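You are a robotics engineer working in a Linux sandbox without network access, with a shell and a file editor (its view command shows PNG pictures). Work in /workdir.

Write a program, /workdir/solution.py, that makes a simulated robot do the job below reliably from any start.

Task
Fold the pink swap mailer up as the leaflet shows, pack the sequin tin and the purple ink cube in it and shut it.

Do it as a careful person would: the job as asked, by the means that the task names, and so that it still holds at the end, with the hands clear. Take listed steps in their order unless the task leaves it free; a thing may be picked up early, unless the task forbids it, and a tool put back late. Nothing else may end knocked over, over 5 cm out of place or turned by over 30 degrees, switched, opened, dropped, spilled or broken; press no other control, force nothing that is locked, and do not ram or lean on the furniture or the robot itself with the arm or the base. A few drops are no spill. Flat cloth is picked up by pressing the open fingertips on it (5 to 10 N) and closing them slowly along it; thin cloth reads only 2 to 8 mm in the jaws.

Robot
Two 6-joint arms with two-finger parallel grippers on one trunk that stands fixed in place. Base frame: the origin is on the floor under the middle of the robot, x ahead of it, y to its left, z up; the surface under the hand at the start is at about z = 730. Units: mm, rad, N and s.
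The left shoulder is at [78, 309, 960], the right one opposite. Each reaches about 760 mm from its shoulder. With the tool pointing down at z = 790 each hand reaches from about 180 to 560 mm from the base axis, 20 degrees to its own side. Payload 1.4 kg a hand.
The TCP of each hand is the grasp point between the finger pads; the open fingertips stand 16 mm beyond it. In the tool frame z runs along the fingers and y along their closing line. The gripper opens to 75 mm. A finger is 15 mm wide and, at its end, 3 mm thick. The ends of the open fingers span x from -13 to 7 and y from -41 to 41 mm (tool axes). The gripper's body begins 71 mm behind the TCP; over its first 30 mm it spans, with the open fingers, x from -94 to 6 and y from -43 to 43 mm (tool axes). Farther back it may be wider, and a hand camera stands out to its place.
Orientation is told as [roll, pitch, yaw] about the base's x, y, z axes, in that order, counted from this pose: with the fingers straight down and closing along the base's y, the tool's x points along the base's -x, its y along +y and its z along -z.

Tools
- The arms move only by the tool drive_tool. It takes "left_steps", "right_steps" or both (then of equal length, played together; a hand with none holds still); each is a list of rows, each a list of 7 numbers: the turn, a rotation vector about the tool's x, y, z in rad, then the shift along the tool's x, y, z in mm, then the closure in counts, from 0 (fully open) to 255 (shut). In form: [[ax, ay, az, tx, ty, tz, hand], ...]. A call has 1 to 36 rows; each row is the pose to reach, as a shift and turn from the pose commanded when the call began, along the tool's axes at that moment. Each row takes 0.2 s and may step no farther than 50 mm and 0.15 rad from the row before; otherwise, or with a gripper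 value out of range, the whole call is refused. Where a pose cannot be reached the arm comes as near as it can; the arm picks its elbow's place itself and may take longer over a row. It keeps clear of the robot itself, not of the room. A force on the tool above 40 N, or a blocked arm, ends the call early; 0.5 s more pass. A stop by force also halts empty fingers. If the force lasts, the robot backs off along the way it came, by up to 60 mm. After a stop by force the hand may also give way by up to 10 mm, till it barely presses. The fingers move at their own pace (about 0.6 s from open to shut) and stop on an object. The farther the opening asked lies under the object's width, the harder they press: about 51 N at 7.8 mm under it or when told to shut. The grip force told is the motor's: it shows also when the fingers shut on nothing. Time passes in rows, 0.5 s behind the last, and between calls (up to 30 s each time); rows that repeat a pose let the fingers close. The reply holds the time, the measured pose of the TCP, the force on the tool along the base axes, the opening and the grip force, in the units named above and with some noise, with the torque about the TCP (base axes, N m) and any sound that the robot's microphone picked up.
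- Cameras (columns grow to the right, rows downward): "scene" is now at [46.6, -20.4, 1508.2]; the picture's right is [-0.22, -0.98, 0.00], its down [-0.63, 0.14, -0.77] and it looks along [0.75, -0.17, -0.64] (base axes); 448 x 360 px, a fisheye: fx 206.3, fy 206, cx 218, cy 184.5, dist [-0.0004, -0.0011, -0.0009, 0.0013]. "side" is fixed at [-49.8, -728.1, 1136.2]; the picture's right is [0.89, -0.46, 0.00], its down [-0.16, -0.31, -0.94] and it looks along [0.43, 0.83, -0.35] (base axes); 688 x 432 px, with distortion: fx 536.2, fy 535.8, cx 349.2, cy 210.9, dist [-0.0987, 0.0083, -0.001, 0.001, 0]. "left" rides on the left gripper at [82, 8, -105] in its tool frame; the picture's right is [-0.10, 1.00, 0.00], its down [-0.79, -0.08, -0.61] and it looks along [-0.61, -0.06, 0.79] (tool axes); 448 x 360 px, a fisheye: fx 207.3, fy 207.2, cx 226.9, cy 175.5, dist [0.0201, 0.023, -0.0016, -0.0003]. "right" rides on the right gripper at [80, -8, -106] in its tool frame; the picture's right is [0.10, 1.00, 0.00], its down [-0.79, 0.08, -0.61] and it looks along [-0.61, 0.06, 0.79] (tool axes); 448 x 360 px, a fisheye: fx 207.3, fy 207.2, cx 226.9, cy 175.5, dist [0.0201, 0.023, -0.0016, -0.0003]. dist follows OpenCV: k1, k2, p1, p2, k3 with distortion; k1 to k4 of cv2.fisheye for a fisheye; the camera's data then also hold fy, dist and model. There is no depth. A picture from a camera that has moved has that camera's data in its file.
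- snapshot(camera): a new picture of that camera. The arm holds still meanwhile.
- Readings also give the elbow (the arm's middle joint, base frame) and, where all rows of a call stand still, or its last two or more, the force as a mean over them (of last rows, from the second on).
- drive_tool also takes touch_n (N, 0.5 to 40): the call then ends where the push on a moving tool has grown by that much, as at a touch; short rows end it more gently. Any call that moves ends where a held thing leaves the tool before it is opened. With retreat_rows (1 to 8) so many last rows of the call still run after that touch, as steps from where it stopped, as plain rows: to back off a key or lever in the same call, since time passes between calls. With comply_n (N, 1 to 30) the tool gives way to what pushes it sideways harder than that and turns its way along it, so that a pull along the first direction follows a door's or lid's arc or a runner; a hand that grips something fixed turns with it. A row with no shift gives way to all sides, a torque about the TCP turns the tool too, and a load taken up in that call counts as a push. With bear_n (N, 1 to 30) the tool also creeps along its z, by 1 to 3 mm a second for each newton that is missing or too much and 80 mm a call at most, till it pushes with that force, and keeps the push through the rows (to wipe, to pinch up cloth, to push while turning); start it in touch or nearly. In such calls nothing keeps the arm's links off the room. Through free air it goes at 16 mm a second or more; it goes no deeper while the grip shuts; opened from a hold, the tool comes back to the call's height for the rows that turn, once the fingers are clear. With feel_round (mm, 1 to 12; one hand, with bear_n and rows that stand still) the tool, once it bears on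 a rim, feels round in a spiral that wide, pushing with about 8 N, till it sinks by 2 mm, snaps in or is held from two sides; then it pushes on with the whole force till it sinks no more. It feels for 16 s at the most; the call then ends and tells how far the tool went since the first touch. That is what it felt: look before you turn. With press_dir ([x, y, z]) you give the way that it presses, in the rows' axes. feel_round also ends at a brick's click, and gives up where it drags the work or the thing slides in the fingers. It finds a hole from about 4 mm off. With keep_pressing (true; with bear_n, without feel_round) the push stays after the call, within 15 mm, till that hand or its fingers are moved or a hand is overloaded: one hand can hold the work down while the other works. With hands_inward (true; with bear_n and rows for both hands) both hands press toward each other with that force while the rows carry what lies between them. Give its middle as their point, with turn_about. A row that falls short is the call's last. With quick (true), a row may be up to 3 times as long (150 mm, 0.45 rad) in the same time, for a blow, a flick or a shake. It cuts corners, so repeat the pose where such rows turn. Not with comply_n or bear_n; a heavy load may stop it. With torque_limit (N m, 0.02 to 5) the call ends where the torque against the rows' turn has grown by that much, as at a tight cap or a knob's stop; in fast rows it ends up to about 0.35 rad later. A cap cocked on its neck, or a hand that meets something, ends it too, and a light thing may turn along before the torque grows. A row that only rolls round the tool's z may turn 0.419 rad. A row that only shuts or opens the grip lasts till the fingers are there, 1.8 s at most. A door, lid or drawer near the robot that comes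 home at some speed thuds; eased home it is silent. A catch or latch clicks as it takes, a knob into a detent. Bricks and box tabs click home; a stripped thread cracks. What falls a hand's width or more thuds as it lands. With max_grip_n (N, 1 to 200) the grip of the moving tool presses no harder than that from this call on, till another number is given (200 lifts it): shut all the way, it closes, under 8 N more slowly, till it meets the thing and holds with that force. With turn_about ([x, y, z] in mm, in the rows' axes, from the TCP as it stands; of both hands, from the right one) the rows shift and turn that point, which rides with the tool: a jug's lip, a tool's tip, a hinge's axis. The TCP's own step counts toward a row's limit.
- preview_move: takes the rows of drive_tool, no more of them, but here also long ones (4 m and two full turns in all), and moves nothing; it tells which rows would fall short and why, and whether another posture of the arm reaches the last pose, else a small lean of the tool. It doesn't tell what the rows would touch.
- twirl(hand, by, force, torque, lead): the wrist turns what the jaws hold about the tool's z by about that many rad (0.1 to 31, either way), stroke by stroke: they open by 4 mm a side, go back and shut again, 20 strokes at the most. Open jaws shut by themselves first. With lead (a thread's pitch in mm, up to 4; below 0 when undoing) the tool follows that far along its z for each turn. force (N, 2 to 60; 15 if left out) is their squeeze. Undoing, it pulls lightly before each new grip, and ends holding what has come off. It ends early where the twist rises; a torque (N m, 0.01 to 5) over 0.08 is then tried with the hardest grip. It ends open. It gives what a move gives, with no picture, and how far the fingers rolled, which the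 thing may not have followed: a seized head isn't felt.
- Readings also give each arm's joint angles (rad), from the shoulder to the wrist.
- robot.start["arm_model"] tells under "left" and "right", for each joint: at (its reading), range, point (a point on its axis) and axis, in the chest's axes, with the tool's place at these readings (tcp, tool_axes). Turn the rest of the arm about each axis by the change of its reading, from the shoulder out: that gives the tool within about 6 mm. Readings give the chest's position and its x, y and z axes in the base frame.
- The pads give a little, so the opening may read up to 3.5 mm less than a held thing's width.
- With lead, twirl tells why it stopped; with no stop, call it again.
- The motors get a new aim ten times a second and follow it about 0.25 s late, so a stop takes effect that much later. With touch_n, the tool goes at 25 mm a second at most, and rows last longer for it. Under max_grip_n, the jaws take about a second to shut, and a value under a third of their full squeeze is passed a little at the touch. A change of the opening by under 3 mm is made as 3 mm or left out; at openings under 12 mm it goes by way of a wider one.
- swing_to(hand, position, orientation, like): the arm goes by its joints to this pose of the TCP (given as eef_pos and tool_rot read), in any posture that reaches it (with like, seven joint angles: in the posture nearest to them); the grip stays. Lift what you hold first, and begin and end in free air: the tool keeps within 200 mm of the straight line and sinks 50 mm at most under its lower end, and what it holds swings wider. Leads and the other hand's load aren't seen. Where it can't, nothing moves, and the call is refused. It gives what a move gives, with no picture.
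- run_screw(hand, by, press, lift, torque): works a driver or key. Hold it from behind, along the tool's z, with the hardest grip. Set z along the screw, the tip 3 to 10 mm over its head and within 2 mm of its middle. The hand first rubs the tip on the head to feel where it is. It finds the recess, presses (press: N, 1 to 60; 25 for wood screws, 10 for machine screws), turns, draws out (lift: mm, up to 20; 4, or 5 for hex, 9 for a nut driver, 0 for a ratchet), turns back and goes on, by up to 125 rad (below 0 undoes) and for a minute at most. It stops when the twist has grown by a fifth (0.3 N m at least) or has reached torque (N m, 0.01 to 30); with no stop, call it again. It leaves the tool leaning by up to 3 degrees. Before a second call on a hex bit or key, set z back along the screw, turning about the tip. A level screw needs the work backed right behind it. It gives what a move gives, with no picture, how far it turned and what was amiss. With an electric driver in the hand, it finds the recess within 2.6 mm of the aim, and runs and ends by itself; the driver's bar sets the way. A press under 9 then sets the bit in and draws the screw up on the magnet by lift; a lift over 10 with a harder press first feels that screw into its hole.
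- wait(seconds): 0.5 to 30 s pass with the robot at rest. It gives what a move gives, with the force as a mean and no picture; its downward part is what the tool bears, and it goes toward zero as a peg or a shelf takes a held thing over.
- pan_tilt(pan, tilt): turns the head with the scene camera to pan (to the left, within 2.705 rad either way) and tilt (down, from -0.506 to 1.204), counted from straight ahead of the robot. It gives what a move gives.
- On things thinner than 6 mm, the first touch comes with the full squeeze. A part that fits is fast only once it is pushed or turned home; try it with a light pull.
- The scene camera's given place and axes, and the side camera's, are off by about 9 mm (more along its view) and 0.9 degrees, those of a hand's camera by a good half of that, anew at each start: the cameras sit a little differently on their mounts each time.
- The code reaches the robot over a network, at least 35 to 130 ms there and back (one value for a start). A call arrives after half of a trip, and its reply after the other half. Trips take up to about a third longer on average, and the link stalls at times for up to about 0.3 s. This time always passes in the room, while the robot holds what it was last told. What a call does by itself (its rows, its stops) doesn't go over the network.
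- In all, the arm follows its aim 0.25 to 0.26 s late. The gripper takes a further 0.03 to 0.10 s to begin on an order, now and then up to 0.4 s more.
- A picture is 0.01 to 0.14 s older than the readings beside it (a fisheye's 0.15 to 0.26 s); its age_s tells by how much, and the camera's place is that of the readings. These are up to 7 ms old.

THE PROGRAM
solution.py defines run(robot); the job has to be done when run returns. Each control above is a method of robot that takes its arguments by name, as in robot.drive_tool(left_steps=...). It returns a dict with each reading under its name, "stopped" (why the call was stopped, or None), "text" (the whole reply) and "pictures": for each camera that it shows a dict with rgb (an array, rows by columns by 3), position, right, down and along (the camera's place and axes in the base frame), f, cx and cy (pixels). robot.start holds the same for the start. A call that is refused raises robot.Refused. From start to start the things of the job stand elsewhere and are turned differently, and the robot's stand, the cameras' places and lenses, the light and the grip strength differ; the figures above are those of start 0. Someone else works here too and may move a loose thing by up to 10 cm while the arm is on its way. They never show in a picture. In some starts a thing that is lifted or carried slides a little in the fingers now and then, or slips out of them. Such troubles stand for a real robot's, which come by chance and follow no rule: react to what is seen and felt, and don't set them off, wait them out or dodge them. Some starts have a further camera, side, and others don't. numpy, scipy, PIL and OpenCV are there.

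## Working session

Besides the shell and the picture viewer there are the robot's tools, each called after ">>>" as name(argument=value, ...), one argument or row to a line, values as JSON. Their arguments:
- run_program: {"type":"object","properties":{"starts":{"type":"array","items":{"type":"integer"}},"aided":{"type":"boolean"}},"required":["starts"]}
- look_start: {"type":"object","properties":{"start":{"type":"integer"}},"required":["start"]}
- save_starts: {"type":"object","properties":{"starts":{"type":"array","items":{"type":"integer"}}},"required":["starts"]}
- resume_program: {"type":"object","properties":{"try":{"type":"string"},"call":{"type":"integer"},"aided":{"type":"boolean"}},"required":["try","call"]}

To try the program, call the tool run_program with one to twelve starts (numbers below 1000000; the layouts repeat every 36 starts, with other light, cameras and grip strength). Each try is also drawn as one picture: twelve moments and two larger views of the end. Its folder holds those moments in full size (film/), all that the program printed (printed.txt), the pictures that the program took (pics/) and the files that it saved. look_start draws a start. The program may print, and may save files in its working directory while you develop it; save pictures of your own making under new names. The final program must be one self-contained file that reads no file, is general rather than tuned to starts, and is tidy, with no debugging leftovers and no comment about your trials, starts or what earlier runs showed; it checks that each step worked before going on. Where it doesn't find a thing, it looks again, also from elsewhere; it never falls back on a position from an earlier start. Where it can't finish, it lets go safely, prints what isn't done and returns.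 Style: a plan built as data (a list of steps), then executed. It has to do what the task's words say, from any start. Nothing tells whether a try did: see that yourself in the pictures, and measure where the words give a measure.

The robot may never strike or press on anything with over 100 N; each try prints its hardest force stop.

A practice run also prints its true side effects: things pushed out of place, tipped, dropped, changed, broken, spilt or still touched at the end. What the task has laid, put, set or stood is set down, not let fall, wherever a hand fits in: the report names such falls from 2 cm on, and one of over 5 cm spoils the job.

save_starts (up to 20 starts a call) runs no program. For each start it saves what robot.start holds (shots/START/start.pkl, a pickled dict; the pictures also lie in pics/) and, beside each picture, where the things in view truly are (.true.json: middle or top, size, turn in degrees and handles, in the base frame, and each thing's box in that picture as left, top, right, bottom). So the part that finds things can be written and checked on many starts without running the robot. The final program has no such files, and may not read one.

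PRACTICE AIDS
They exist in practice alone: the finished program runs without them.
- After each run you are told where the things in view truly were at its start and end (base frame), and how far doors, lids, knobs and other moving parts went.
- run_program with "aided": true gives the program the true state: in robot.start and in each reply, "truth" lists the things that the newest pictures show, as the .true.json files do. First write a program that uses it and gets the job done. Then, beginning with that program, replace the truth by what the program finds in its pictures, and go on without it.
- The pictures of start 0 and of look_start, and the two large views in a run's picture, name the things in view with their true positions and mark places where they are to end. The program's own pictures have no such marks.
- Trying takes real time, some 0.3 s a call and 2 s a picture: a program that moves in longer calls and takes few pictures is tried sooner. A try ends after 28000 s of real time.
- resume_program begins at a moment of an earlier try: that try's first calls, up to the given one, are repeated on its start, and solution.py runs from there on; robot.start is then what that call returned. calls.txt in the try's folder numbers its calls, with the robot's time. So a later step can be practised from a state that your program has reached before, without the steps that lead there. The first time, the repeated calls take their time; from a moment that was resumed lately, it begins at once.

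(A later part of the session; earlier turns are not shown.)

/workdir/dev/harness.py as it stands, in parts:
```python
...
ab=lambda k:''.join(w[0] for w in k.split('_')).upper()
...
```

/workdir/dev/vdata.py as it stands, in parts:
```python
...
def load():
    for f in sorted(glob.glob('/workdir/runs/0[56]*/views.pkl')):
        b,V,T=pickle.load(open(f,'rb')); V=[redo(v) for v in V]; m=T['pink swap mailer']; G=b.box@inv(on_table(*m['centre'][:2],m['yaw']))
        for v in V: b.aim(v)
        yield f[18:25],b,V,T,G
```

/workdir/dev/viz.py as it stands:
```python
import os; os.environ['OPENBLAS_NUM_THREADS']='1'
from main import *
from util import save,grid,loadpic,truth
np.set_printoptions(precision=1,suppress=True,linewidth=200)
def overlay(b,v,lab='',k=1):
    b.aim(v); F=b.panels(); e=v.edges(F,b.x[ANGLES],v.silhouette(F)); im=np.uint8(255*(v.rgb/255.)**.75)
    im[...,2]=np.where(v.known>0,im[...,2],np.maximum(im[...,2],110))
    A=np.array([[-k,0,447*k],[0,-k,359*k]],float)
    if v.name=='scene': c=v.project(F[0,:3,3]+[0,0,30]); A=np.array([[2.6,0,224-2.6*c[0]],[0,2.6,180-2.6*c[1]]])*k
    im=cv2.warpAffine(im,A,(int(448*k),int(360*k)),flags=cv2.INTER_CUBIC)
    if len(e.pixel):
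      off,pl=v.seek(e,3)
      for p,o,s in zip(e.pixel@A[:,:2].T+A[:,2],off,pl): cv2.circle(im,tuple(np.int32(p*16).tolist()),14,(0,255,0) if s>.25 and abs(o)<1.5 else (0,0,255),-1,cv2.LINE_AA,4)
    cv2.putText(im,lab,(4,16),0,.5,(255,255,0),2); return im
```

```bash
cd /workdir && cat src/84_walls.py src/86_sides.py src/88_lid.py src/99_plan.py
```

```text
# ---------------------------------------------------------------- steps: the front and back walls
# The blank lies with its lid to the left. The left hand lifts it, the right hand holds it down.

def springiness(angle, length):
    """The torque, in N mm, with which a crease of that length resists at that angle."""
    return (20 + .75 * angle) * length / 157


def hold_down(job, y):
    job.press("right", job.stance()((0, y, 3), leaning(70, 38)), 20)


def pry_tuck(job):
    """Lifts the tuck's end with the side of a fingertip, so that it comes to rest a little off the table."""
    def pad(angle, reach=141, pinch=0, lift=0):
        force = lift * cs(angle + 90) - pinch * cs(angle)
        return job.stance()((0, *(reach * cs(angle) + (99.4, 0))), sideways(-2), TIP + 18.5 * Y, (0, *force), gap=37.5)

    hold_down(job, 62)
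    job.travel("left", pad(8, 149))
    job.look(["left"], shift=2)
    job.arms.move({"left": [pad(0, 147), pad(0, 147, 0, -3), pad(0, 141, 4, -3)]}, speed=40)
    job.arms.move({"left": [pad(angle, 141, 4, .45) for angle in (0, 3, 10, 20, 30, 40, 48)]}, speed=100)
    job.arms.move({"left": [pad(48), pad(45, 165), pad(24, 175)]})
    job.look(HANDS, lid=(0, 30))


def by_tuck(at, front, back, lid, tuck, pull=0, gap=None):
    """The way that holds the tuck while the creases are at these angles and the front wall lies flat."""
    *slopes, slope = np.cumsum([front, back, lid, tuck])
    point = cs(np.r_[slopes, slope]) @ (102, 48, 99.5, 10) + (-51, .75)
    return at((0, *point), sideways(slope - 90), force=(0, *pull * cs(slope + 8)), gap=gap)


def take_tuck(job):
    if "left" in job.holders:
        return
    job.look()
    for _ in range(5):
        if "lid" not in job.belief.settled and job.belief.point("tuck", (0, 240, 0))[2] > TABLE + 5:
            break
        pry_tuck(job)
    scoop = [job.stance()((0, y, z), sideways(-55), TIP + 25 * Y, gap=50) for y, z in ((265, 15), (250, 3), (220, 3))]
    job.travel("left", scoop[0])
    job.arms.move({"left": scoop[1:]}, speed=50)
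    job.belief.expect(lid=10, tuck=24)
    job.clamp("left")
    job.let_go("right", 20)


def crease_front(job):
    """Tilts the whole blank up by its tuck while the front wall is held down."""
    take_tuck(job)
    at = job.stance()
    hold_down(job, -70)
    job.arms.move({"left": [by_tuck(at, *shape) for shape in
                            ((5, 12, 12, 10), (30, 8, 5, 0, 2), (45, 8, 5, 0, 3), (58, 8, 3, 0, 4))]})
    job.arms.wait(8)
    job.arms.move({"left": [by_tuck(at, 45, 10, 8, 0), by_tuck(at, 33, 15, 8, 0)]})
    job.let_go("right", 60)
    job.arms.move({"left": [by_tuck(at, 12, 15, 12, 8), by_tuck(at, 0, 5, 15, 15)]})
    job.belief.expect(back=3, lid=20, tuck=12)
    job.look(["right", "scene"], front=(0, 45))


def crease_back(job):
    take_tuck(job)
    at = job.stance()
    hold_down(job, 10)
    job.arms.move({"left": [by_tuck(at, 0, *shape) for shape in
                            ((30, 12, 0, 2), (55, 12, 0, 3), (72, 12, -5, 4), (88, 12, -12, 4))]})
    job.arms.move({"left": [by_tuck(at, 0, 70, 10, -5), by_tuck(at, 0, 42, 12, 0)]})
    job.let_go("left", 60)
    job.let_go("right")
    job.belief.expect(lid=16, tuck=0)
    job.look(back=(10, 60))


def raise_back(job):
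    """Bends the back wall far past upright and keeps it there, so that it springs back to upright."""
    at = job.stance()

    def behind(angle, reach=38, push=None):
        push = springiness(angle, 157) / reach if push is None else push
        point = reach * cs(angle) - 3 * cs(angle + 90) + (51, 1)
        return at((58, *point), sideways(-np.interp(angle, (60, 130), (58, 35))), force=(0, *push * cs(angle + 90)))

    start = job.belief["back"]
    job.press("right", at((64, -40, 3), sideways(52)), 12)
    job.travel("left", at((58, 215, 22), sideways(-58), gap=0))
    job.arms.move({"left": [behind(start - 9, 55, 0)] + [behind(angle) for angle in np.linspace(start + 10, 140, 7)]})
    job.arms.move({"left": [behind(152, push=6), behind(160 + 4 * job.attempt, push=13 + 2 * job.attempt)]})
    job.arms.wait(20)
    job.arms.move({"left": [behind(145), behind(120, push=1), behind(85, push=0), behind(65, 70, 0)]}, speed=30)
    job.let_go("left")
    job.let_go("right")
    job.belief.expect(lid=2)
    job.look(back=(65, 120), left_back_ear=(-50, 5), right_back_ear=(-50, 5))


def pinch(at, x, point, slope, slant, gap=None, force=(0, 0)):
    """The way that grips a panel which rises at that slope in the y-z plane, from its free edge and slanting inward."""
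    along, inward = cs(slant)
    return at((x, *point), jaws(np.r_[0, cs(slope + 90)], -np.r_[inward, along * cs(slope)]), force=(0, *force), gap=gap)


def turn_mailer(job):
    """Takes the mailer by its front wall and turns that toward the robot."""
    def wall(angle, frame=job.belief.box):
        return Stance(frame)((68, *(24 * cs(180 - angle) + (-51, 1))), sideways(90 - angle))

    goal = job.station + (-10, 0, 20)
    scoop = [job.stance()((68, y, z), sideways(55), TIP - 25 * Y, gap=50) for y, z in ((-125, 15), (-110, 3), (-60, 3))]
    job.retire(["left"])
    job.travel("right", scoop[0])
    job.arms.move({"right": scoop[1:] + [wall(35)._replace(gap=16)]}, speed=50)
    job.clamp("right")
    turning = [wall(72 + 18 * t, blend(job.belief.box, on_table(*goal), t)) for t in np.sin(np.linspace(0, np.pi / 2, 24)) ** 2]
    job.arms.move({"right": [wall(55)] + turning}, speed=60)
    job.arms.wait(4)
    job.arms.move({"right": [wall(angle, on_table(*goal)) for angle in (70, 52)]})
    job.let_go("right", 55)
    job.belief.x[PLACE] = goal
    job.look(shift=12, front=(25, 70), back=(75, 105))


# ---------------------------------------------------------------- steps: the ears and side walls
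# From here on the front wall faces the robot. Each hand works on its own side while the other holds on.

def hold_front(job, hand):
    """Takes the front wall, stands it upright and brings the mailer to its station."""
    if job.holders == {hand}:
        return
    job.release()
    job.look()
    locked = "front" in job.belief.settled
    x, depth, slant = (45, 30, 48) if locked else (60, 24, 35)

    def wall(angle, reach, frame=None, **more):
        at = Stance(job.belief.box if frame is None else frame, SIDE[hand])
        return pinch(at, x, reach * cs(180 - angle) + (-51, 1), 180 - angle, slant, **more)

    job.travel(hand, wall(max(job.belief["front"], 55), 75, gap=40))
    job.look([hand], shift=2)
    angle = max(job.belief["front"], 55)
    job.travel(hand, wall(angle, 65, gap=40))
    job.arms.move({hand: [wall(angle, depth)]})
    job.clamp(hand)
    job.arms.move({hand: [wall(max(angle, 75), depth), wall(89 if locked else 91, depth, on_table(*job.station), force=(0, -1))]},
                  speed=50)
    job.belief.x[PLACE], job.belief.x[SLOT["front"]] = job.station, 88
    job.look(HANDS)


def fold_ear(job, hand, wall):
    hold_front(job, other(hand))
    ear, at, aft = f"{hand}_{wall}_ear", job.stance(hand), 1 if wall == "back" else -1
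    up, inward = (np.r_[0, cs(job.belief[wall] + more) * (aft, 1)] for more in (0, 90))

    def behind(angle, off=3, push=1):
        along, ahead = (cs(angle + more) @ [X, inward] for more in (0, 90))
        axes = leaning(130 + .42 * max(angle, 0), 35)
        if wall == "back":
            axes = leaning(np.interp(angle, (45, 90, 120, 150), (177, 172, 158, 130)), np.interp(angle, (90, 150), (50, 35)), -105)
        return at((78.5, 51 * aft, 1) + 17 * up + 36 * along - off * ahead, axes,
                  force=push * ahead * springiness(max(angle, 0), 45) / 36, gap=0)

    start = job.belief[ear]
    job.travel(hand, behind(start - 5, 18, 0))
    job.arms.move({hand: [behind(angle) for angle in np.linspace(start, 145, 7)]}, speed=70, hold=12)
    job.arms.move({hand: [behind(angle, 6, 0) for angle in (120, 90, 60, 30)]})
    job.belief.expect(**{ear: 82})
    job.travel(hand, at((150, -20, 55), leaning(170, 40)))
    job.look(HANDS, **{ear: (40, 120)})


def straighten_back(job, hand):
    """The side wall locks only if the back wall stands upright."""
    def behind(y, push=0):
        return job.stance(hand)((74, y, 28), leaning(180, 52, -105), force=-push * Y, gap=0)

    for push in (1.5, 3):
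        if job.belief["back"] < 85:
            job.travel(hand, behind(80))
            job.arms.move({hand: [behind(58), behind(52, push)]}, speed=40, hold=15)
            job.arms.move({hand: [behind(60), behind(80)]}, speed=40)
            job.look(HANDS)


def roll_side(job, hand):
    """Raises the side wall, rolls it over the ears and presses its tab home."""
    holder, arms = other(hand), job.arms
    hold_front(job, holder)
    straighten_back(job, hand)
    outer, top, inner = (f"{hand}_{part}" for part in ("outer", "top", "inner"))

    def finger(x, z, lean, gap, which=0, force=(0, 0), y=0, slant=28):
        """which is 1 for the inner fingertip at (x, z), -1 for the outer one and 0 for their middle."""
        (c, s), (along, aft) = cs(lean), cs(slant)
        return job.stance(hand)((x, y, z), jaws(np.array([-c, 0, s]), (-s * along, aft, -c * along)),
                                np.array([5, which * gap / 2, 16]), (force[0], 0, force[1]), gap)

    if job.belief[outer] < 20:
        held = arms.aim(holder)
        job.travel(hand, finger(215, 25, 50, 0, y=-12, slant=10))
        arms.move({holder: [shifted(held, 30 * Z)._replace(force=0 * Z)]}, speed=60)
        arms.move({hand: [finger(x, 5, 50, 0, y=-12, slant=10) for x in (200, 166)]})
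        arms.move({holder: [held], hand: [finger(165, 22, 50, 0, y=-12, slant=15)]}, speed=60)
    else:
        job.travel(hand, finger(160, 40, 50, 0, y=-12, slant=20))
    job.belief.expect(**{outer: 88, top: 10, inner: 6})
    arms.move({hand: [finger(*row, y=-12) for row in ((150, 50, 50, 0, 0, (-.3, .3)), (125, 72, 50, 0, 0, (-.5, .2)),
                                                      (100, 82, 50, 20, 1, (-.8, 0)), (75, 80, 50, 30, 1, (-.8, -.5)))]}, speed=70)
    job.look([hand], shift=3)
    clicks = arms.clicks
    job.belief.expect(**{top: 90, inner: 60})
    arms.move({hand: [finger(62, 72, 30, 30, 1, (-1.5, -.7)), finger(54, 58, 0, 33, 1, (-1.5, -1.5)),
                      finger(54, 48, 0, 33, 1, (-.5, -2.5))]}, speed=40, hold=10)
    arms.move({hand: [finger(83, 33, 0, 30, -1, (0, -2.5)), finger(82, 22, 0, 26, -1, (0, -1.5)),
                      finger(82, 7, 0, 26, -1, (0, -1))]}, speed=30, hold=20)
    job.holders.add(hand)
    arms.move({hand: [finger(82, 7, 0, 15, -1), finger(78.5, 7, 0, 3)]}, speed=30, hold=3)
    arms.grip(hand, 3, 6)
    arms.move({hand: [finger(78.5, 5, 0, 3, 0, (0, -14))]}, hold=5)
    job.let_go(hand, 70)
    if arms.clicks > clicks:
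        job.belief.settled.update(dict.fromkeys([outer, top, inner, hand + "_front_ear", hand + "_back_ear", "front", "back"], 89))
        job.look(HANDS)
    else:
        job.look(**{outer: (30, 90), top: (20, 90), inner: (20, 90)})


# ---------------------------------------------------------------- steps: the lid

def on_lid(lid, reach=99.5, tuck=0, beyond=0):
    """The point (y, z) that far along the lid and then that far along the tuck, for those crease angles."""
    return cs(np.cumsum([89, lid, tuck])) @ (48, reach, beyond) + (51, .75)


def fold_wing(job, hand):
    holder, arms, wing = other(hand), job.arms, hand + "_wing"
    job.release()
    job.look()

    def on_tuck(reach, gap=None, x=45):
        return pinch(job.stance(holder), x, on_lid(0, reach), 89, 35, gap)

    def behind(angle, off=4, push=1):
        along, ahead = (cs(angle + more) @ [X, -Y] for more in (0, 90))
        axes = leaning(np.interp(angle, (0, 90, 160), (165, 140, 120)), np.interp(angle, (0, 90, 160), (30, 35, 55)))
        return job.stance(hand)(np.r_[72.3, on_lid(0, 70)] + 31 * along - off * ahead, axes,
                                force=push * ahead * springiness(angle, 92) / 31, gap=0)

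    job.travel(holder, on_tuck(165, 50, 80))
    job.look([holder], shift=2)
    arms.move({holder: [on_tuck(160, 50, 80), on_tuck(85)]})
    job.clamp(holder)
    job.belief.expect(lid=2, tuck=0)
    start = job.belief[wing]
    job.travel(hand, behind(start, 22, 0))
    sweep = [behind(angle) for angle in np.linspace(start, 150, 6)]
    arms.move({hand: sweep, holder: [arms.aim(holder, force=-.6 * way.force - 2 * Z) for way in sweep]}, speed=60, hold=25)
    arms.move({hand: [behind(angle, 7, 0) for angle in (120, 90, 60, 30)], holder: [arms.aim(holder, force=0 * Z)]})
    job.let_go(hand)
    job.let_go(holder, 90)
    job.look(**{wing: (60, 130)})


def fold_tuck(job):
    """Takes the tuck and turns it about its crease, while the lid gives way backward."""
    hold_front(job, "left")
    at, arms, lid, tuck = job.stance(), job.arms, job.belief["lid"], job.belief["tuck"]

    def held(lid, tuck, gap=0, beyond=20, x=35, push=0):
        push *= (springiness(tuck, 135) + springiness(-lid, 144) * (lid < -3) + 15 * cs(lid)[1]) / 99.5
        return pinch(at, x, on_lid(lid, 99.5, tuck, beyond), 89 + lid + tuck, 35, gap, push * cs(lid))

    job.travel("right", held(lid, tuck, 40, 62, 62))
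    arms.move({"right": [held(lid, tuck, 40)]})
    job.clamp("right")
    shapes = [shape for shape in ((0, 20), (-10, 50), (-20, 80), (-35, 110), (-55, 132)) if shape[1] > tuck]
    arms.move({"right": [held(*shape, push=1) for shape in shapes], "left": [arms.aim("left", force=-X - 3 * Z)]})
    arms.wait(12)
    arms.move({"right": [held(-30, 97), held(-10, 74)], "left": [arms.aim("left", force=-Z)]})
    job.let_go("right", 55)
    job.look(lid=(-35, 5), tuck=(50, 105))


def pack(job, thing, x):
    job.release()
    place = find(job, thing)
    hand, toward = first(grasps(job, thing, place), f"the {thing.name} cannot be taken")
    take(job, thing, hand, toward)

    def inside(x, y, height):
        return holding(apply(job.belief.box, (x, y, 0)), job.belief.x[2] + 90, height)

    job.arms.move({hand: [holding(place, toward, 27), inside(150 * SIDE[hand], -20, 27)]})
    job.look([hand, "scene"])
    set_down(job, [inside(130 * SIDE[hand], -24, 74), inside(x, -20, 74), inside(x, -12, 45), inside(x, -4, 14)])
    job.arms.move({hand: [inside(x, -12, 45), inside(x, -45, 90)]})


def shut(job):
    """The right hand backs the mailer with one finger and lowers the lid with the other. The left hand bends the tuck in."""
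    job.release()
    job.look()
    belief, arms = job.belief, job.arms

    def behind(lid, force=(0, 0), off=0):
        roll = np.interp(lid, (-6, 42, 65, 93), (90, 60, 40, 10))
        return job.stance()((20, 53 + off, 35), leaning(180, 52, -roll), np.array([6.5, -37.5, 16]), (0, *force), 75)

    def in_front(x, point, force=(0, 0)):
        return job.stance()((x, *point), leaning(38, 52, -70), force=(0, *force), gap=0)

    def on_tuck(lid, tuck, push=0, off=4):
        ahead = cs(181 + lid + tuck)
        return in_front(0, on_lid(lid + 2, 99.5, tuck, 31) - off * ahead, push * ahead)

    job.travel("left", in_front(-22, (-68, 38)))
    job.travel("right", behind(belief["lid"] - 15, off=15))
    lids = np.linspace(min(belief["lid"], 40), 62, 5)
    arms.move({"left": [in_front(-22, (-56, 38), (push, 0)) for push in (0, .3, .5, .4, 0)],
               "right": [behind(lid, min(.6 + lid / 30, 1.4) * cs(181 + lid), 2) for lid in lids]}, speed=30)
    arms.wait(10)
    arms.move({"right": [behind(55, (-.3, -.6), 2)], "left": [in_front(-22, (-85, 40))]}, speed=12)
    arms.move({"left": [in_front(-22, point) for point in ((-100, 70), (-95, 115))]})
    job.look(HANDS, shift=10, lid=(25, 65))
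    lid = belief["lid"]
    if not 30 < lid < 62:
        raise Trouble("the lid does not stay half shut")
    arms.move({"left": [on_tuck(lid, belief["tuck"], off=20)], "right": [behind(lid - 3)]}, speed=60)
    arms.move({"left": [on_tuck(lid + 2, belief["tuck"]), on_tuck(lid + 6, 95, 1.3), on_tuck(lid + 6, 115, 1.8)],
               "right": [behind(lid + 2 * push, (-push, -.3)) for push in (0, .5, 1)]}, speed=30)
    arms.settle("left", 1)
    arms.move({"left": [on_tuck(58, 115, 1.8), on_tuck(63, 115, 1.8)],
               "right": [behind(60, (-1.6, -1.4)), behind(75, (-1.6, -2))]}, speed=25)
    arms.settle("right", 1)
    arms.move({"left": [drawn_back(on_tuck(63, 115), by) for by in (20, 50)], "right": [behind(80, (-.3, -2))]}, speed=40)
    arms.move({"right": [behind(92, (0, -3))]}, speed=25)
    arms.wait(20)
    arms.move({"right": [behind(88), behind(60, off=10)]}, speed=40)
    job.let_go("right", 70)
    belief.expect(tuck=85)
    job.look(lid=(0, 92))


# ---------------------------------------------------------------- the plan

Step = namedtuple("Step", "name action arguments check tries", defaults=((), None, 3))


def bent(crease, least):
    return lambda job: job.belief[crease] >= least


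def locked(side):
    return lambda job: job.belief.settled.get(side + "_inner", 0) > 0


def turned(job):
    return abs(wrap(job.belief.x[2] + 90)) < 35


PLAN = [
    Step("find the mailer", find_mailer),
    Step("calibrate the left arm", calibrate, ("left", (.2, .4, .6, .8, 1))),
    Step("calibrate the right arm", calibrate, ("right", (.2, .4, .6, .8, 1))),
    Step("choose a place to work", choose_bench),
    Step("stand the ink cube aside", put_aside, (CUBE,)),
    Step("stand the sequin tin aside", put_aside, (TIN,)),
    Step("lay the blank out", lay_out),
    Step("calibrate the left arm at the bench", calibrate, ("left", (1, 1, 1, 1))),
    Step("calibrate the right arm at the bench", calibrate, ("right", (1, 1, 1, 1))),
    Step("crease the front wall", crease_front, (), bent("front", 11), 5),
    Step("crease the back wall", crease_back, (), bent("back", 22)),
    Step("raise the back wall", raise_back, (), bent("back", 91)),
    Step("raise the front wall and turn it to the robot", turn_mailer, (), turned),
    Step("fold the right back ear in", fold_ear, ("right", "back"), bent("right_back_ear", 65)),
    Step("fold the right front ear in", fold_ear, ("right", "front"), bent("right_front_ear", 65)),
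    Step("roll the right side wall over and lock it", roll_side, ("right",), locked("right")),
    Step("fold the left back ear in", fold_ear, ("left", "back"), bent("left_back_ear", 65)),
    Step("fold the left front ear in", fold_ear, ("left", "front"), bent("left_front_ear", 65)),
    Step("roll the left side wall over and lock it", roll_side, ("left",), locked("left")),
    Step("fold the right wing", fold_wing, ("right",), bent("right_wing", 86)),
    Step("fold the left wing", fold_wing, ("left",), bent("left_wing", 86)),
    Step("fold the tuck flap", fold_tuck, (), bent("tuck", 62)),
    Step("pack the sequin tin", pack, (TIN, 25)),
    Step("pack the ink cube", pack, (CUBE, -30)),
    Step("shut the lid", shut, (), bent("lid", 82)),
]


def carry_out(job, step):
    """Tries a step till its check holds. Returns what is amiss, or None."""
    amiss, upset = None, False
    for job.attempt in range(step.tries):
        try:
            if upset:
                job.free_hands()
                job.look(shift=15, sweep=45)
            if not (upset and step.check and step.check(job)):
                step.action(job, *step.arguments)
            if step.check is None or step.check(job):
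                return None
            amiss, upset = "it did not come out as it should", False
        except (Trouble, job.robot.Refused) as trouble:
            amiss, upset = str(trouble), True
        print(f"{step.name}: {amiss}")
    return amiss


def run(robot):
    job = Job(robot)
    for index, step in enumerate(PLAN):
        if carry_out(job, step):
            print("Not done:", "; ".join(left.name for left in PLAN[index:]))
            break
    else:
        print("The mailer is folded, packed and shut.")
    try:
        job.free_hands()
    except (Trouble, robot.Refused) as trouble:
        print(f"The hands are not clear: {trouble}")
```

```bash
cd /workdir && cat dev/harness.py dev/wrap.py dev/sm.py dev/lg.sh dev/build.sh dev/ed.py; ls runs | tail -8
```

```text
"""dev wrapper: logs truth beside each look, keeps overlays and checkpoints"""
import sys,pickle,time,traceback,os
from viz import *
import main
SH={'front wall':'front','back wall':'back','lid':'lid','tuck flap':'tuck'}
for s in HANDS: SH.update({s+' '+k:(s+' '+v).replace(' ','_') for k,v in {'front ear':'front ear','back ear':'back ear','lid wing':'wing','outer wall':'outer','wall top':'top','inner wall':'inner'}.items()})
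ab=lambda k:''.join(w[0] for w in k.split('_')).upper()
class Spy:
    def __init__(s,robot,n=0): s.r=robot; s.n=n; s.start=robot.start; s.Refused=robot.Refused; s.T={}; s.pics=0; s.t=0
    def __getattr__(s,k):
        def f(**a):
            r=getattr(s.r,k)(**a); s.n+=1; s.pics+=k=='snapshot'; s.t=r.get('t',s.t)
            if k=='snapshot': s.T.update({t['name']:t for t in r.get('truth',[])})
            if r.get('heard'): log('HEARD',r['heard'])
            if r.get('stopped'): log('STOP',r['stopped'])
            return r
        return f
import copyreg
def thing(n): return TIN if 'tin' in n else CUBE
copyreg.pickle(Thing,lambda t:(thing,(t.name,)))
LOG=None; spy=None
def log(*a): LOG.write(f'{spy.n} '+' '.join(map(str,a))+'\n'); LOG.flush()
def where(d=2):
    f=sys._getframe(d); return f'{f.f_code.co_name}:{f.f_lineno}'
look0=Job.look; move0=Arms.move; count=0
def look(job,*a,**k):
    global count
    spy.T={}; V=[]; view0=job.view; job.view=lambda c:(V.append(view0(c)),V[-1])[1]; err=None; b=job.belief; S=[]
    pre=pickle.dumps(b); up=b.update; b.update=lambda *a:(r:=up(*a),S.append(round(float(r[0]),2)))[0]
    try: r=look0(job,*a,**k)
    except Trouble as e: err=e
    del job.view,b.update
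    m=spy.T.get('pink swap mailer'); tr={SH[n[17:]]:t['now'] for n,t in spy.T.items() if n[17:] in SH and 'now' in t}
    d=b.x[PLACE]-[*m['centre'][:2],m['yaw']] if m else np.zeros(3); d[2]=wrap(d[2])
    ang=' '.join(f"{ab(c)}={b[c]:.0f}"+(f"/{tr[c]:.0f}" if c in tr else '')+('!' if c in tr and abs(tr[c]-b[c])>6 else '') for c in CREASES if c not in b.settled or abs(tr.get(c,b[c])-b[c])>6)
    log('look',where(),''.join(v.name[0] for v in V),S,b.x[PLACE].round(),'d',d,f"tilt{m['tilt']}" if m and m['tilt'] else '',ang,'FAIL' if err else '')
    os.makedirs('ov',exist_ok=True); save(f'ov/{spy.n:04d}.jpg',np.hstack([overlay(b,v,f'{spy.n} {where()}') for v in V]))
    pickle.dump((pre,[(v.name,v.q,v.data,np.packbits(v.known>0)) for v in V],a,k,bool(job.holders),m,tr),open(f'ov/{spy.n:04d}.pkl','wb'))
    if err: raise err
    return r
def move(arms,paths,*a,**k):
    w=where()
    try: move0(arms,paths,*a,**k)
    except Trouble as e: log('move',w,'TROUBLE',e); raise
    R=arms.belief.box[:3,:3].T
    log('move',w,*[f"{h[0]} lag {R@arms.lag(h)} F {R@arms.reply[h+'_force']} g {arms.opening(h)}" for h in paths])
init0=View.__init__
def init(v,name,data,q=None): init0(v,name,data,q); v.data=data
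def run(robot,resume=None,until=None,extra=None,first=None):
    global LOG,spy
    View.__init__=init; Job.look=look; Arms.move=move; LOG=open('log.txt','w'); spy=Spy(robot); job=Job(spy); k0=0; t0=time.time()
    main.print=lambda *a:(log('PRINT',*a),print(spy.n,*a))
    if resume:
        job,k0,spy.n=pickle.load(open(f'/workdir/runs/{resume[0]}/ck_{resume[1]}.pkl','rb')); job.robot=job.arms.robot=spy
        job.things={thing(t.name):p for t,p in job.things.items()}
        for k,v in vars(Job(spy)).items(): vars(job).setdefault(k,v)
    for k,step in enumerate(PLAN):
        if k<(k0 if first is None else first): continue
        log('STEP',k,step.name)
        bad=main.carry_out(job,step)
        if bad: print('FAILED',k,step.name); break
        job.robot=job.arms.robot=None; pickle.dump((job,k+1,spy.n),open(f'ck_{spy.n}.pkl','wb')); job.robot=job.arms.robot=spy
        if k==until: break
    if extra: extra(job)
    log('END',f'sim {spy.t:.0f} real {time.time()-t0:.0f} cpu {time.process_time():.0f} pics {spy.pics}')
def tell(job,lab='',cam='scene'):
    spy.T={}; spy.snapshot(camera=cam); m=spy.T.get('pink swap mailer')
    log('TRUE',lab,m and (m['centre'],m['yaw'],m['tilt']),' '.join(f"{ab(SH[n[17:]])}={t['now']:.0f}" for n,t in spy.T.items() if n[17:] in SH and 'now' in t and (abs(t['now']-89.5)>2 or SH[n[17:]] in('lid','tuck'))))
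def ck(job,k=99):
    job.robot=job.arms.robot=None; pickle.dump((job,k,spy.n),open(f'ck_{spy.n}.pkl','wb')); job.robot=job.arms.robot=spy; log('CK')
import sys; sys.path.insert(0,'/workdir/dev')
import harness
def run(robot): harness.run(robot)
import sys,glob,re
KEY={'crease the front':'F','crease the back':'B','raise the back':'B','raise the front':'B','right back ear':'RBE','right front ear':'RFE','left back ear':'LBE','left front ear':'LFE','right wing':'RW','left wing':'LW','tuck flap':'T','shut':'L'}
for d in sorted(glob.glob(f'/workdir/runs/{sys.argv[1]}*'),key=lambda s:int(s.split('start')[1])):
    out=[];cur=None;last='';multi=0;end=''
    for l in list(open(d+'/log.txt'))+['0 STEP 99 x']:
        w=l.split()
        if w[1]=='STEP':
            if cur:
                m=re.search(rf' {cur}=(\S+)',last); out.append(f'{cur}{m[1] if m else "?"}')
            cur=next((v for k,v in KEY.items() if k in l),None)
        elif w[1]=='look': last=l; multi+=bool(re.search(r'\[[\d.]+, ',l))
        elif w[1]=='END': end=' '.join(w[2:])
    print(d.split('start')[1]+':',' '.join(out),f'| searches {multi}',end)
#!/bin/sh
# lg.sh RUN FROM TO [m]: log lines by call number; m includes moves
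f=$(ls -d /workdir/runs/$1*|head -1)/log.txt
awk -v a=${2:-0} -v b=${3:-9999} -v m=${4:-n} '$1>=a && $1<=b && ($2!="move" || m=="m" || /TROUBLE/)' $f | sed 's/  */ /g;s/\[ /[/g;s/ \]/]/g;s/\. / /g;s/\.\]/]/g' | cut -c1-210
#!/bin/sh
cd /workdir && cat src/[0-9]*.py > dev/main.py && python3 -m pyflakes dev/main.py 2>/dev/null; python3 -c "import ast;ast.parse(open('/workdir/dev/main.py').read())"
def sub(p,a,b):
    import glob
    p=glob.glob(f'/workdir/src/{p}*')[0] if p[0].isdigit() else p
    s=open(p).read(); assert s.count(a)==1,(p,a,s.count(a)); open(p,'w').write(s.replace(a,b))
def cut(p,a,b,new):
    "replace from a up to (not including) b"
    import glob
    p=glob.glob(f'/workdir/src/{p}*')[0] if p[0].isdigit() else p
    s=open(p).read(); i=s.index(a); j=s.index(b,i+1) if b else len(s); open(p,'w').write(s[:i]+new+s[j:])
073_start0
074_start0
075_start1
075_start2
075_start3
075_start4
075_start5
075_start6
```

```bash
cd /workdir && python3 dev/sm.py 075; sh dev/lg.sh 075_start1 370 520 m
```

```text
1: F26/32! B37/35 B95/95 B92/91 RBE87/82 RFE88/86 LBE90/82! LFE88/86 RW96/97 LW95/94 T75/73 L-4 | searches 2 sim 810 real 1038 cpu 39 pics 126
2: F34/21! B10 | searches 0 sim 285 real 246 cpu 17 pics 63
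3: F34/32 B35/35 B96/96 B93/93 RBE86/82 RFE88/86 LBE91/83! LFE86/84 RW98/98 LW96/96 T72/71 L90/91 | searches 1 sim 938 real 1166 cpu 38 pics 148
4: F26/32 B36/36 B96/97 B94/92 RBE88/82 RFE88/86 LBE90/83! LFE87/86 RW97/98 LW98/96 T74/72 | searches 0 sim 838 real 1040 cpu 41 pics 138
5:  | searches 0 sim 138 real 97 cpu 11 pics 35
6:  | searches 0 sim 139 real 102 cpu 15 pics 41
373 move take:1160 r lag [-0.3 -0.8 -1.4] F [0.3 -0.1 0.3] g 74.7
375 move pack:1492 r lag [-1.3 2.7 0.5] F [1.9 -1.4 0.3] g 46.5
378 look pack:1493 rs [0.96] [424 1 -90] d [-4.4 5.3 0.5] L=-11/-12 T=73/73 LW=94 RW=95/93 
379 move set_down:1170 r lag [-0.9 2.4 1.8] F [-0.3 -0.5 0] g 46.5
380 move set_down:1171 r lag [-0 -0.3 -3] F [1.2 -1 0.3] g 46.5
382 move pack:1495 r lag [0.7 -2.1 1.8] F [-0.4 0.3 -0.7] g 55.5
382 STEP 23 pack the ink cube
388 move take:1160 l lag [-1.2 -1.4 -0.8] F [-0.1 0.8 0.1] g 75.0
390 move pack:1492 l lag [1 -0.2 0.4] F [-1.1 -0.7 0.2] g 32.6
393 look pack:1493 ls [0.98] [423 0 -91] d [-4.5 4.2 0.3] L=-12/-12 T=74/73 LW=95/94 RW=95 
394 move set_down:1170 l lag [0.9 2.3 0.1] F [-0.5 -1 1.6] g 32.6
395 move set_down:1171 l lag [-0.4 -0.7 -1.8] F [0 -0.5 -0.9] g 32.6
397 move pack:1495 l lag [-0.2 0.3 2.1] F [0.5 1.1 0.4] g 40.6
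397 STEP 24 shut the lid
402 look shut:1501 lrs [0.96] [423 1 -91] d [-4.5 3.7 0.2] L=-13 T=74 LW=91/88 RW=95 
405 move shut:1518 l lag [1.1 12.1 9.9] F [-0.8 -1.1 -1.4] g 0.0 r lag [0.5 -20.5 -12.7] F [-0.2 3.7 1.7] g 74.4
407 move shut:1521 r lag [-2.8 -2.2 1] F [0.6 0.4 0] g 74.5 l lag [4.1 4.1 7.2] F [0.2 0.4 -0.3] g 0.0
408 move shut:1522 l lag [1.2 1.8 1.6] F [-0.8 0.6 -1] g 0.0
412 look shut:1523 lrs [0.09, 0.46, 0.47] [423 1 -91] d [60.5 -3.3 24.2] L=45/-4! T=74/73 LW=91/88 RW=95/93 FAIL
412 PRINT shut the lid: the mailer is not seen well enough
413 move let_go:984 l lag [-2.2 -0.3 -0.3] F [1.1 0.9 -0.2] g 0.0
414 move let_go:984 r lag [0.3 -0 1.3] F [-0.2 1.9 -1.1] g 74.5
420 look carry_out:1596 lrs [0.96] [360 8 -115] d [-3.3 4.2 -0] L=-4 T=72 LW=89/88 RW=93/93 
423 look shut:1501 lrs [0.95] [360 8 -115] d [-3.3 4.2 -0.2] L=-4 T=72 LW=89 RW=94/93 
426 move shut:1518 l lag [-0.1 10 7.9] F [-0.2 -1.6 0.1] g 0.0 r lag [8.2 -20.3 -13] F [0.9 5.7 2.5] g 74.4
428 move shut:1521 r lag [-3.3 -1.7 2.1] F [0.4 -0.4 0.8] g 74.5 l lag [0.4 5.3 5.3] F [-0.9 0.1 -0.9] g 0.0
428 move shut:1522 TROUBLE an arm would come too near the robot itself
428 PRINT shut the lid: an arm would come too near the robot itself
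429 move let_go:984 l lag [-0.3 1.6 3.4] F [0 -0.1 -2.7] g 0.0
430 HEARD thud, thud, thud
430 move let_go:984 r lag [1.3 -0.9 1.3] F [-1.6 1.7 -0.4] g 74.5
436 look carry_out:1596 lrs [0.0, 0.41, 0.41] [360 8 -115] d [4.7 41.2 -105.2] tilt122 L=-4 T=72 LW=89 RW=94 FAIL
436 PRINT shut the lid: the mailer is not seen well enough
436 END sim 810 real 1038 cpu 39 pics 126
```

```bash
cd /workdir && ls runs/075_start1 runs/075_start1/film | grep -v ck_ | head -40; sh dev/lg.sh 075_start3 425 520 m; sh dev/lg.sh 074_start0 412 520 m
```

```text
runs/075_start1:
calls.txt
film
film.png
log.txt
ov
pics
printed.txt
solution.py

runs/075_start1/film:
00_0s.png
01_43s.png
02_84s.png
03_138s.png
04_213s.png
05_321s.png
06_468s.png
07_563s.png
08_605s.png
09_683s.png
10_769s.png
11_811s.png
426 look hold_front:1338 l [0.96] [411 -45 -86] d [-3.1 -2.6 0.2] L=-0/-0 T=1/-0 LW=97/96 RW=100 
428 move hold_front:1341 l lag [-1.2 0.8 -3.8] F [-0.3 0 0.2] g 40.0
430 move hold_front:1343 l lag [-5 -0.9 -3.4] F [1.6 -0.1 1.7] g 1.4
433 look hold_front:1346 lr [0.94] [420 -4 -91] d [-2.7 -0.3 -0.5] tilt1 L=1/-0 T=1 LW=97/96 RW=101 
435 move fold_tuck:1473 r lag [-1.9 -0.1 -2.2] F [0.2 0.3 1] g 40.0
437 move fold_tuck:1476 r lag [5.1 1.8 -19.3] F [1.4 -5.4 7.5] g 1.1 l lag [1 -8.6 -2.7] F [0.1 1.7 1.8] g 1.4
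439 move fold_tuck:1478 r lag [2.5 0.5 -3.3] F [-1 1.4 0.4] g 1.1 l lag [-0.7 -7.2 -3.1] F [-0.4 0.6 0.6] g 1.4
440 move let_go:979 r lag [2.3 0.3 -3.2] F [0.2 0.6 0.1] g 1.1
442 move let_go:984 r lag [1.4 -0.7 0.3] F [-0.2 1.2 -1.5] g 23.0
446 look fold_tuck:1480 lrs [0.89] [429 2 -90] d [-2.3 -1.1 -0] tilt1 L=-11/-11 T=72/71 LW=100/96 RW=97/90! 
446 STEP 22 pack the sequin tin
447 move let_go:979 l lag [-1 -6.3 -2.9] F [0.7 -0.7 0.6] g 1.4
449 move let_go:984 l lag [0.7 0.9 2.3] F [-0.4 2 -1.2] g 23.4
456 move take:1160 r lag [-0.9 0.2 -0.7] F [0.3 -0.7 0.6] g 74.9
458 move pack:1492 r lag [-1.7 1.3 -0.5] F [0.4 -1.7 -0.2] g 47.2
461 look pack:1493 rs [0.99] [426 3 -90] d [-2.6 -2.3 -0.1] L=-9/-12 T=71/70 LW=96 RW=94/90 
462 move set_down:1170 r lag [-0.3 3.8 0.9] F [0 -0.4 0.8] g 47.2
463 move set_down:1171 r lag [-0.4 0.5 -2.1] F [0.1 -0.7 1.2] g 47.2
465 move pack:1495 r lag [-0 -2.3 -0.3] F [-1.1 0.5 -1.1] g 56.2
465 STEP 23 pack the ink cube
471 move take:1160 l lag [0.8 -0 -0.6] F [0.1 0.5 0.5] g 74.9
473 move pack:1492 l lag [3.7 2.6 1.7] F [-0.6 -1.8 0] g 32.8
476 look pack:1493 ls [0.97] [427 -0 -90] d [-3 -3.5 -0.7] L=-11/-13 T=75/70 LW=96/96 RW=92 
477 move set_down:1170 l lag [0.6 1.7 -2.5] F [0.6 0.9 1.4] g 32.8
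478 move set_down:1171 l lag [1 0.8 -1.5] F [0.4 -0.1 0.2] g 32.8
480 move pack:1495 l lag [0.9 -1.6 1.4] F [0.7 0.4 -0.1] g 40.7
480 STEP 24 shut the lid
485 look shut:1501 lrs [0.95] [428 -0 -90] d [-2 -3 -0.7] L=-13 T=74 LW=97 RW=93 
488 move shut:1518 l lag [0.2 3.6 1.9] F [-0.5 -0.7 -0.6] g 0.0 r lag [-0.5 -3.3 -3.5] F [0.4 3.3 1.2] g 74.9
490 move shut:1521 r lag [-1 1.7 1.2] F [-0 -3.6 0.9] g 74.9 l lag [1.8 0.3 0.5] F [0.2 -0 -1.7] g 0.0
491 move shut:1522 l lag [0.1 1.4 2.8] F [1.8 0.8 -1.8] g 0.0
494 look shut:1523 lr [0.82] [404 7 -88] d [-1.1 -0.2 0.6] L=38/37 T=70/70 LW=94/96 RW=91/89 
495 move shut:1527 l lag [-0.9 -0.1 -0.7] F [-1.2 -0.9 1.6] g 0.0 r lag [-1.2 -2.2 0.5] F [0.2 0.5 -0.1] g 74.9
496 move shut:1528 l lag [1.3 0.4 2] F [0 -2.2 1] g 0.0 r lag [-1.1 0.7 0.7] F [0.3 4.2 0.4] g 74.9
498 move shut:1531 l lag [2.2 4.2 6] F [-0.3 -1.1 -2] g 0.0 r lag [-0.2 2.5 -1.4] F [0.1 2.4 2.3] g 74.9
501 move shut:1534 l lag [-1.1 -0.1 1] F [-0.2 0.7 0] g 0.0 r lag [-0.6 1 2] F [-0.4 1.7 0] g 74.9
502 move shut:1535 r lag [-1.4 2.6 1.3] F [-0.7 1 3.2] g 74.9
504 move shut:1537 r lag [-0.3 0 -2.4] F [0.3 -0.7 0.9] g 74.9
505 move let_go:984 r lag [-0.8 1.2 4.1] F [0.2 0.7 -1.4] g 74.9
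509 look shut:1540 lrs [0.95] [404 9 -89] d [-1.7 -2.2 0.3] L=90/91 T=86/89 LW=94 RW=91/89 
509 END sim 938 real 1166 cpu 38 pics 148
412 STEP 24 shut the lid
417 look shut:1501 lrs [0.89] [430 2 -90] d [0.7 5.5 -0.1] L=-12 T=73 LW=93/92 RW=96 
420 move move:7 l lag [-0.9 2.7 0.3] F [0.1 -1.1 -0.2] g 0.0 r lag [2.1 -4.2 -3.3] F [0.2 1.1 1.3] g 74.9
421 TRUE ([425.0, -2.0, 731.0], -92.0, 0) L=54 B=92 T=72 RW=94 LW=92
423 move move:7 r lag [0.2 1.4 0.2] F [-0.2 -0.5 0.2] g 74.9 l lag [-0.3 -0.9 1.5] F [0 -0.3 -0.9] g 0.0
424 TRUE ([405.0, 0.0, 731.0], -89.0, 0) L=38 B=92 RW=94 T=72 LW=92
425 move move:7 l lag [-0.9 1.5 0.4] F [0.6 -0.6 -1.6] g 0.0
426 TRUE ([405.0, 0.0, 731.0], -89.0, 0) L=38 B=92 T=72 RW=94 LW=92
429 look shut:1523 lr [0.88] [407 6 -89] d [1.9 5.9 0.2] L=38/38 T=73/72 LW=91/92 RW=92/94 
430 move move:7 l lag [-2.3 1.6 -0.4] F [-0.9 -2.7 -0.4] g 0.0 r lag [0.5 -1.9 0.2] F [-1.5 0.6 -0.4] g 74.9
431 TRUE ([402.0, 0.0, 731.0], -88.0, 0) L=32 T=72 RW=94 LW=92
432 move move:7 l lag [-1.1 -2 -3] F [-0.6 -1.9 2] g 0.0 r lag [0.2 -0.8 1.6] F [-0.5 2.6 0.5] g 74.9
433 TRUE ([405.0, 2.0, 731.0], -85.0, 0) T=122 L=40 RW=94 LW=92
435 move move:7 l lag [3.3 2.9 6.4] F [-1 -3 -1.3] g 0.0 r lag [3.1 3.6 -4] F [0.4 3.7 2.8] g 74.9
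436 TRUE ([403.0, 3.0, 731.0], -86.0, 0) T=129 L=71 B=92 RW=94 LW=92
439 move move:7 l lag [-2 -0.2 1.1] F [1.4 0.7 -1.9] g 0.0 r lag [1.8 2 1.1] F [-0.4 0.1 1.6] g 74.9
440 TRUE ([406.0, 5.0, 731.0], -89.0, 0) L=81 B=92 RW=94 T=97 LW=92
441 move move:7 r lag [-0.8 3.3 0.9] F [-0.1 1.8 3.9] g 74.9
442 TRUE ([405.0, 5.0, 731.0], -89.0, 0) L=91 RW=94 T=89 LW=92
444 move move:7 r lag [2.1 0.2 -1.2] F [0.6 -2 1.3] g 74.9
445 TRUE ([404.0, 5.0, 731.0], -89.0, 0) L=91 RW=94 T=89 LW=92
446 move move:7 r lag [-2.1 2.7 4.9] F [-0.1 1.2 -0.3] g 74.9
450 look shut:1540 lrs [0.97] [405 10 -88] d [1.4 5.5 0.5] L=87/91 T=88/89 LW=91/92 RW=92/94 
450 END sim 790 real 101 cpu 3 pics 17
```

View /workdir/runs/075_start1/ov/0402.jpg

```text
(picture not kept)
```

```bash
cd /workdir && grep -n "^40[3-9]\|^41[0-4]" runs/075_start1/calls.txt | cut -c1-120; cat runs/075_start1/printed.txt | cut -c1-300 | tail -20; python3 -c "
from PIL import Image
im=Image.open('runs/075_start1/film/10_769s.png');print(im.size)"
```

```text
403:403 729.7 s drive_tool
404:404 733.6 s drive_tool
405:405 736.6 s drive_tool
406:406 747.1 s wait
407:407 750.3 s drive_tool
408:408 751.6 s drive_tool
409:409 753.0 s wait
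410:410 753.0 s snapshot
411:411 753.1 s snapshot
412:412 753.4 s snapshot
413:413 757.5 s drive_tool
414:414 758.8 s drive_tool
412 shut the lid: the mailer is not seen well enough
428 shut the lid: an arm would come too near the robot itself
436 shut the lid: the mailer is not seen well enough
FAILED 24 shut the lid
(640, 400)
```

View /workdir/runs/075_start1/film/10_769s.png

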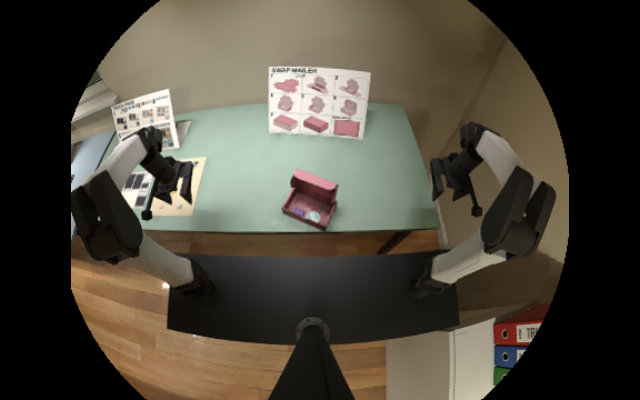

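```bash
cd /workdir && cat > /tmp/t1.py <<'E'
import sys,pickle; sys.path.insert(0,'dev')
import harness
for f in sys.argv[1:]:
    p=pickle.load(open(f,'rb')); print(f,{harness.ab(k):v for k,v in p[-1].items()})
E
python3 /tmp/t1.py runs/075_start1/ov/0402.pkl runs/075_start1/ov/0420.pkl runs/075_start3/ov/0485.pkl runs/075_start3/ov/0494.pkl; sh dev/lg.sh 075_start2 95 200 m
```

```text
runs/075_start1/ov/0402.pkl {'LT': 88.0, 'LFE': 89.4, 'RT': 88.5, 'LW': 88.1, 'RFE': 89.4, 'LO': 89.4}
runs/075_start1/ov/0420.pkl {'RW': 92.8, 'LFE': 89.4, 'LT': 88.0, 'RT': 88.5, 'RBE': 89.4, 'LW': 88.1}
runs/075_start3/ov/0485.pkl {'LT': 89.0, 'RT': 90.0, 'LFE': 89.4}
runs/075_start3/ov/0494.pkl {'B': 91.6, 'L': 37.1, 'T': 70.5, 'RW': 88.7, 'RBE': 89.4, 'RT': 90.0, 'RI': 89.2, 'RO': 89.4, 'LW': 96.1, 'F': 90.7, 'LBE': 89.4, 'RFE': 89.4}
96 look calibrate:1047 r [1.0] [404 -7 -0] d [6.9 -14.3 -1.1] 
99 look calibrate:1047 r [0.96] [404 -7 0] d [6.8 -14 -1] 
102 look calibrate:1047 r [1.0] [404 -7 -0] d [6.8 -14.3 -1] 
105 look calibrate:1047 r [1.0] [404 -7 0] d [7 -14.2 -1] 
106 STEP 9 crease the front wall
110 look take_tuck:1232 lrs [0.99] [403 -7 0] d [5.6 -14 -1] 
112 move press:966 r lag [4.1 5.4 5.3] F [0.9 0.9 19.1] g 0.0
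115 look pry_tuck:1215 l [1.0] [402 -7 -0] d [5.5 -14.1 -1.1] 
116 move pry_tuck:1216 l lag [-2.4 2.1 0.2] F [0.3 4.2 4.4] g 38.1
117 move pry_tuck:1217 l lag [-2.8 14.3 6.9] F [0.7 -0.2 0] g 37.8
118 move pry_tuck:1218 l lag [-0.9 1.3 -2.3] F [0.5 0.1 0.9] g 37.8
121 look pry_tuck:1219 lr [0.95] [401 -8 0] d [4.3 -15.3 -0.8] L=1/2 
121 PRINT crease the front wall: row 1 steps farther than a row can; nothing moved
122 move let_go:984 l lag [1 0.9 2.4] F [0 0.4 -1.1] g 37.8
123 move let_go:984 r lag [-1 -1.2 2.2] F [1.4 0.8 -0.8] g 0.0
129 look carry_out:1596 lrs [1.0] [401 -7 -0] d [4 -14 -1] L=2/2 
132 look take_tuck:1232 lrs [1.0] [401 -7 -0] d [4 -14.2 -1] L=2/2 
134 move take_tuck:1239 l lag [-2.1 -5.3 -0] F [0.6 0.9 -0.3] g 49.8
136 move let_go:984 r lag [0.5 -1.6 2.7] F [0.4 -0.2 -1] g 74.7
138 move press:966 r lag [3.6 4 2.3] F [-0.1 -0 20.8] g 0.0
139 move crease_front:1250 l lag [-0.7 -7.5 -5.1] F [-0.4 1.5 -2.3] g 0.9
141 move crease_front:1253 l lag [0.2 -4.1 -1] F [4.6 0.8 0.6] g 0.9
142 move let_go:984 r lag [-1.9 0 0.5] F [1.1 0.1 -0.9] g 0.0
143 move crease_front:1255 l lag [-0.5 1.5 -5.3] F [1 -0.8 0.9] g 0.9
146 look crease_front:1257 rs [0.93] [397 -35 -1] d [4.6 -14.1 -1.8] tilt2 F=34/21! B=4/7 L=7/8 T=20/20 
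146 STEP 10 crease the back wall
148 move press:966 r lag [4.5 5.1 2] F [-0.6 -1.1 21.2] g 0.0
149 move crease_back:1264 l lag [-3.2 -8.5 -12.1] F [-1.2 1.6 -0.7] g 1.2
150 move crease_back:1266 l lag [-1.6 -4.4 -4.4] F [-2 1.4 1.9] g 0.9
151 move let_go:979 l lag [-1.6 -4.5 -4.5] F [-0.4 2.8 2.1] g 0.9
153 move let_go:984 l lag [1.3 0.7 2.5] F [0.1 -0.4 -1] g 22.8
154 move let_go:984 r lag [-1.6 -0.4 0.8] F [1.1 0.9 -0.5] g 0.0
158 look crease_back:1270 lrs [0.94] [397 -35 -1] d [4.3 -13.7 -1.6] F=24/21 B=14/13 L=32/34 T=-1/-1 
158 PRINT crease the back wall: it did not come out as it should
161 look take_tuck:1232 lrs [0.95] [397 -35 -1] d [4.2 -13.7 -1.7] F=23/21 B=14/13 L=33/34 T=-2/-1 
163 move take_tuck:1239 l lag [-1.8 -3.4 -0.2] F [1 0.6 -0.8] g 49.8
164 PRINT crease the back wall: the left hand has missed the card
165 move let_go:984 r lag [-2.4 0.1 0.5] F [1.2 1.2 0.1] g 0.0
166 move let_go:979 l lag [0.8 -0.6 1] F [0.2 0.2 -0.4] g 0.0
168 move let_go:984 l lag [1.5 0.7 1.4] F [-2.4 -1.9 0] g 21.9
174 look carry_out:1596 lrs [0.91] [396 -35 -1] d [3.4 -14 -1.9] F=18 B=10 L=37 T=4/-1 
177 look take_tuck:1232 lrs [0.91] [396 -35 -1] d [2.9 -13.7 -1.7] F=18 B=10 L=38 T=-1/-1 
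179 move take_tuck:1239 l lag [-2.2 -3 -0.2] F [1.1 2.2 0.8] g 49.8
180 PRINT crease the back wall: the left hand has missed the card
180 END sim 285 real 246 cpu 17 pics 63
```

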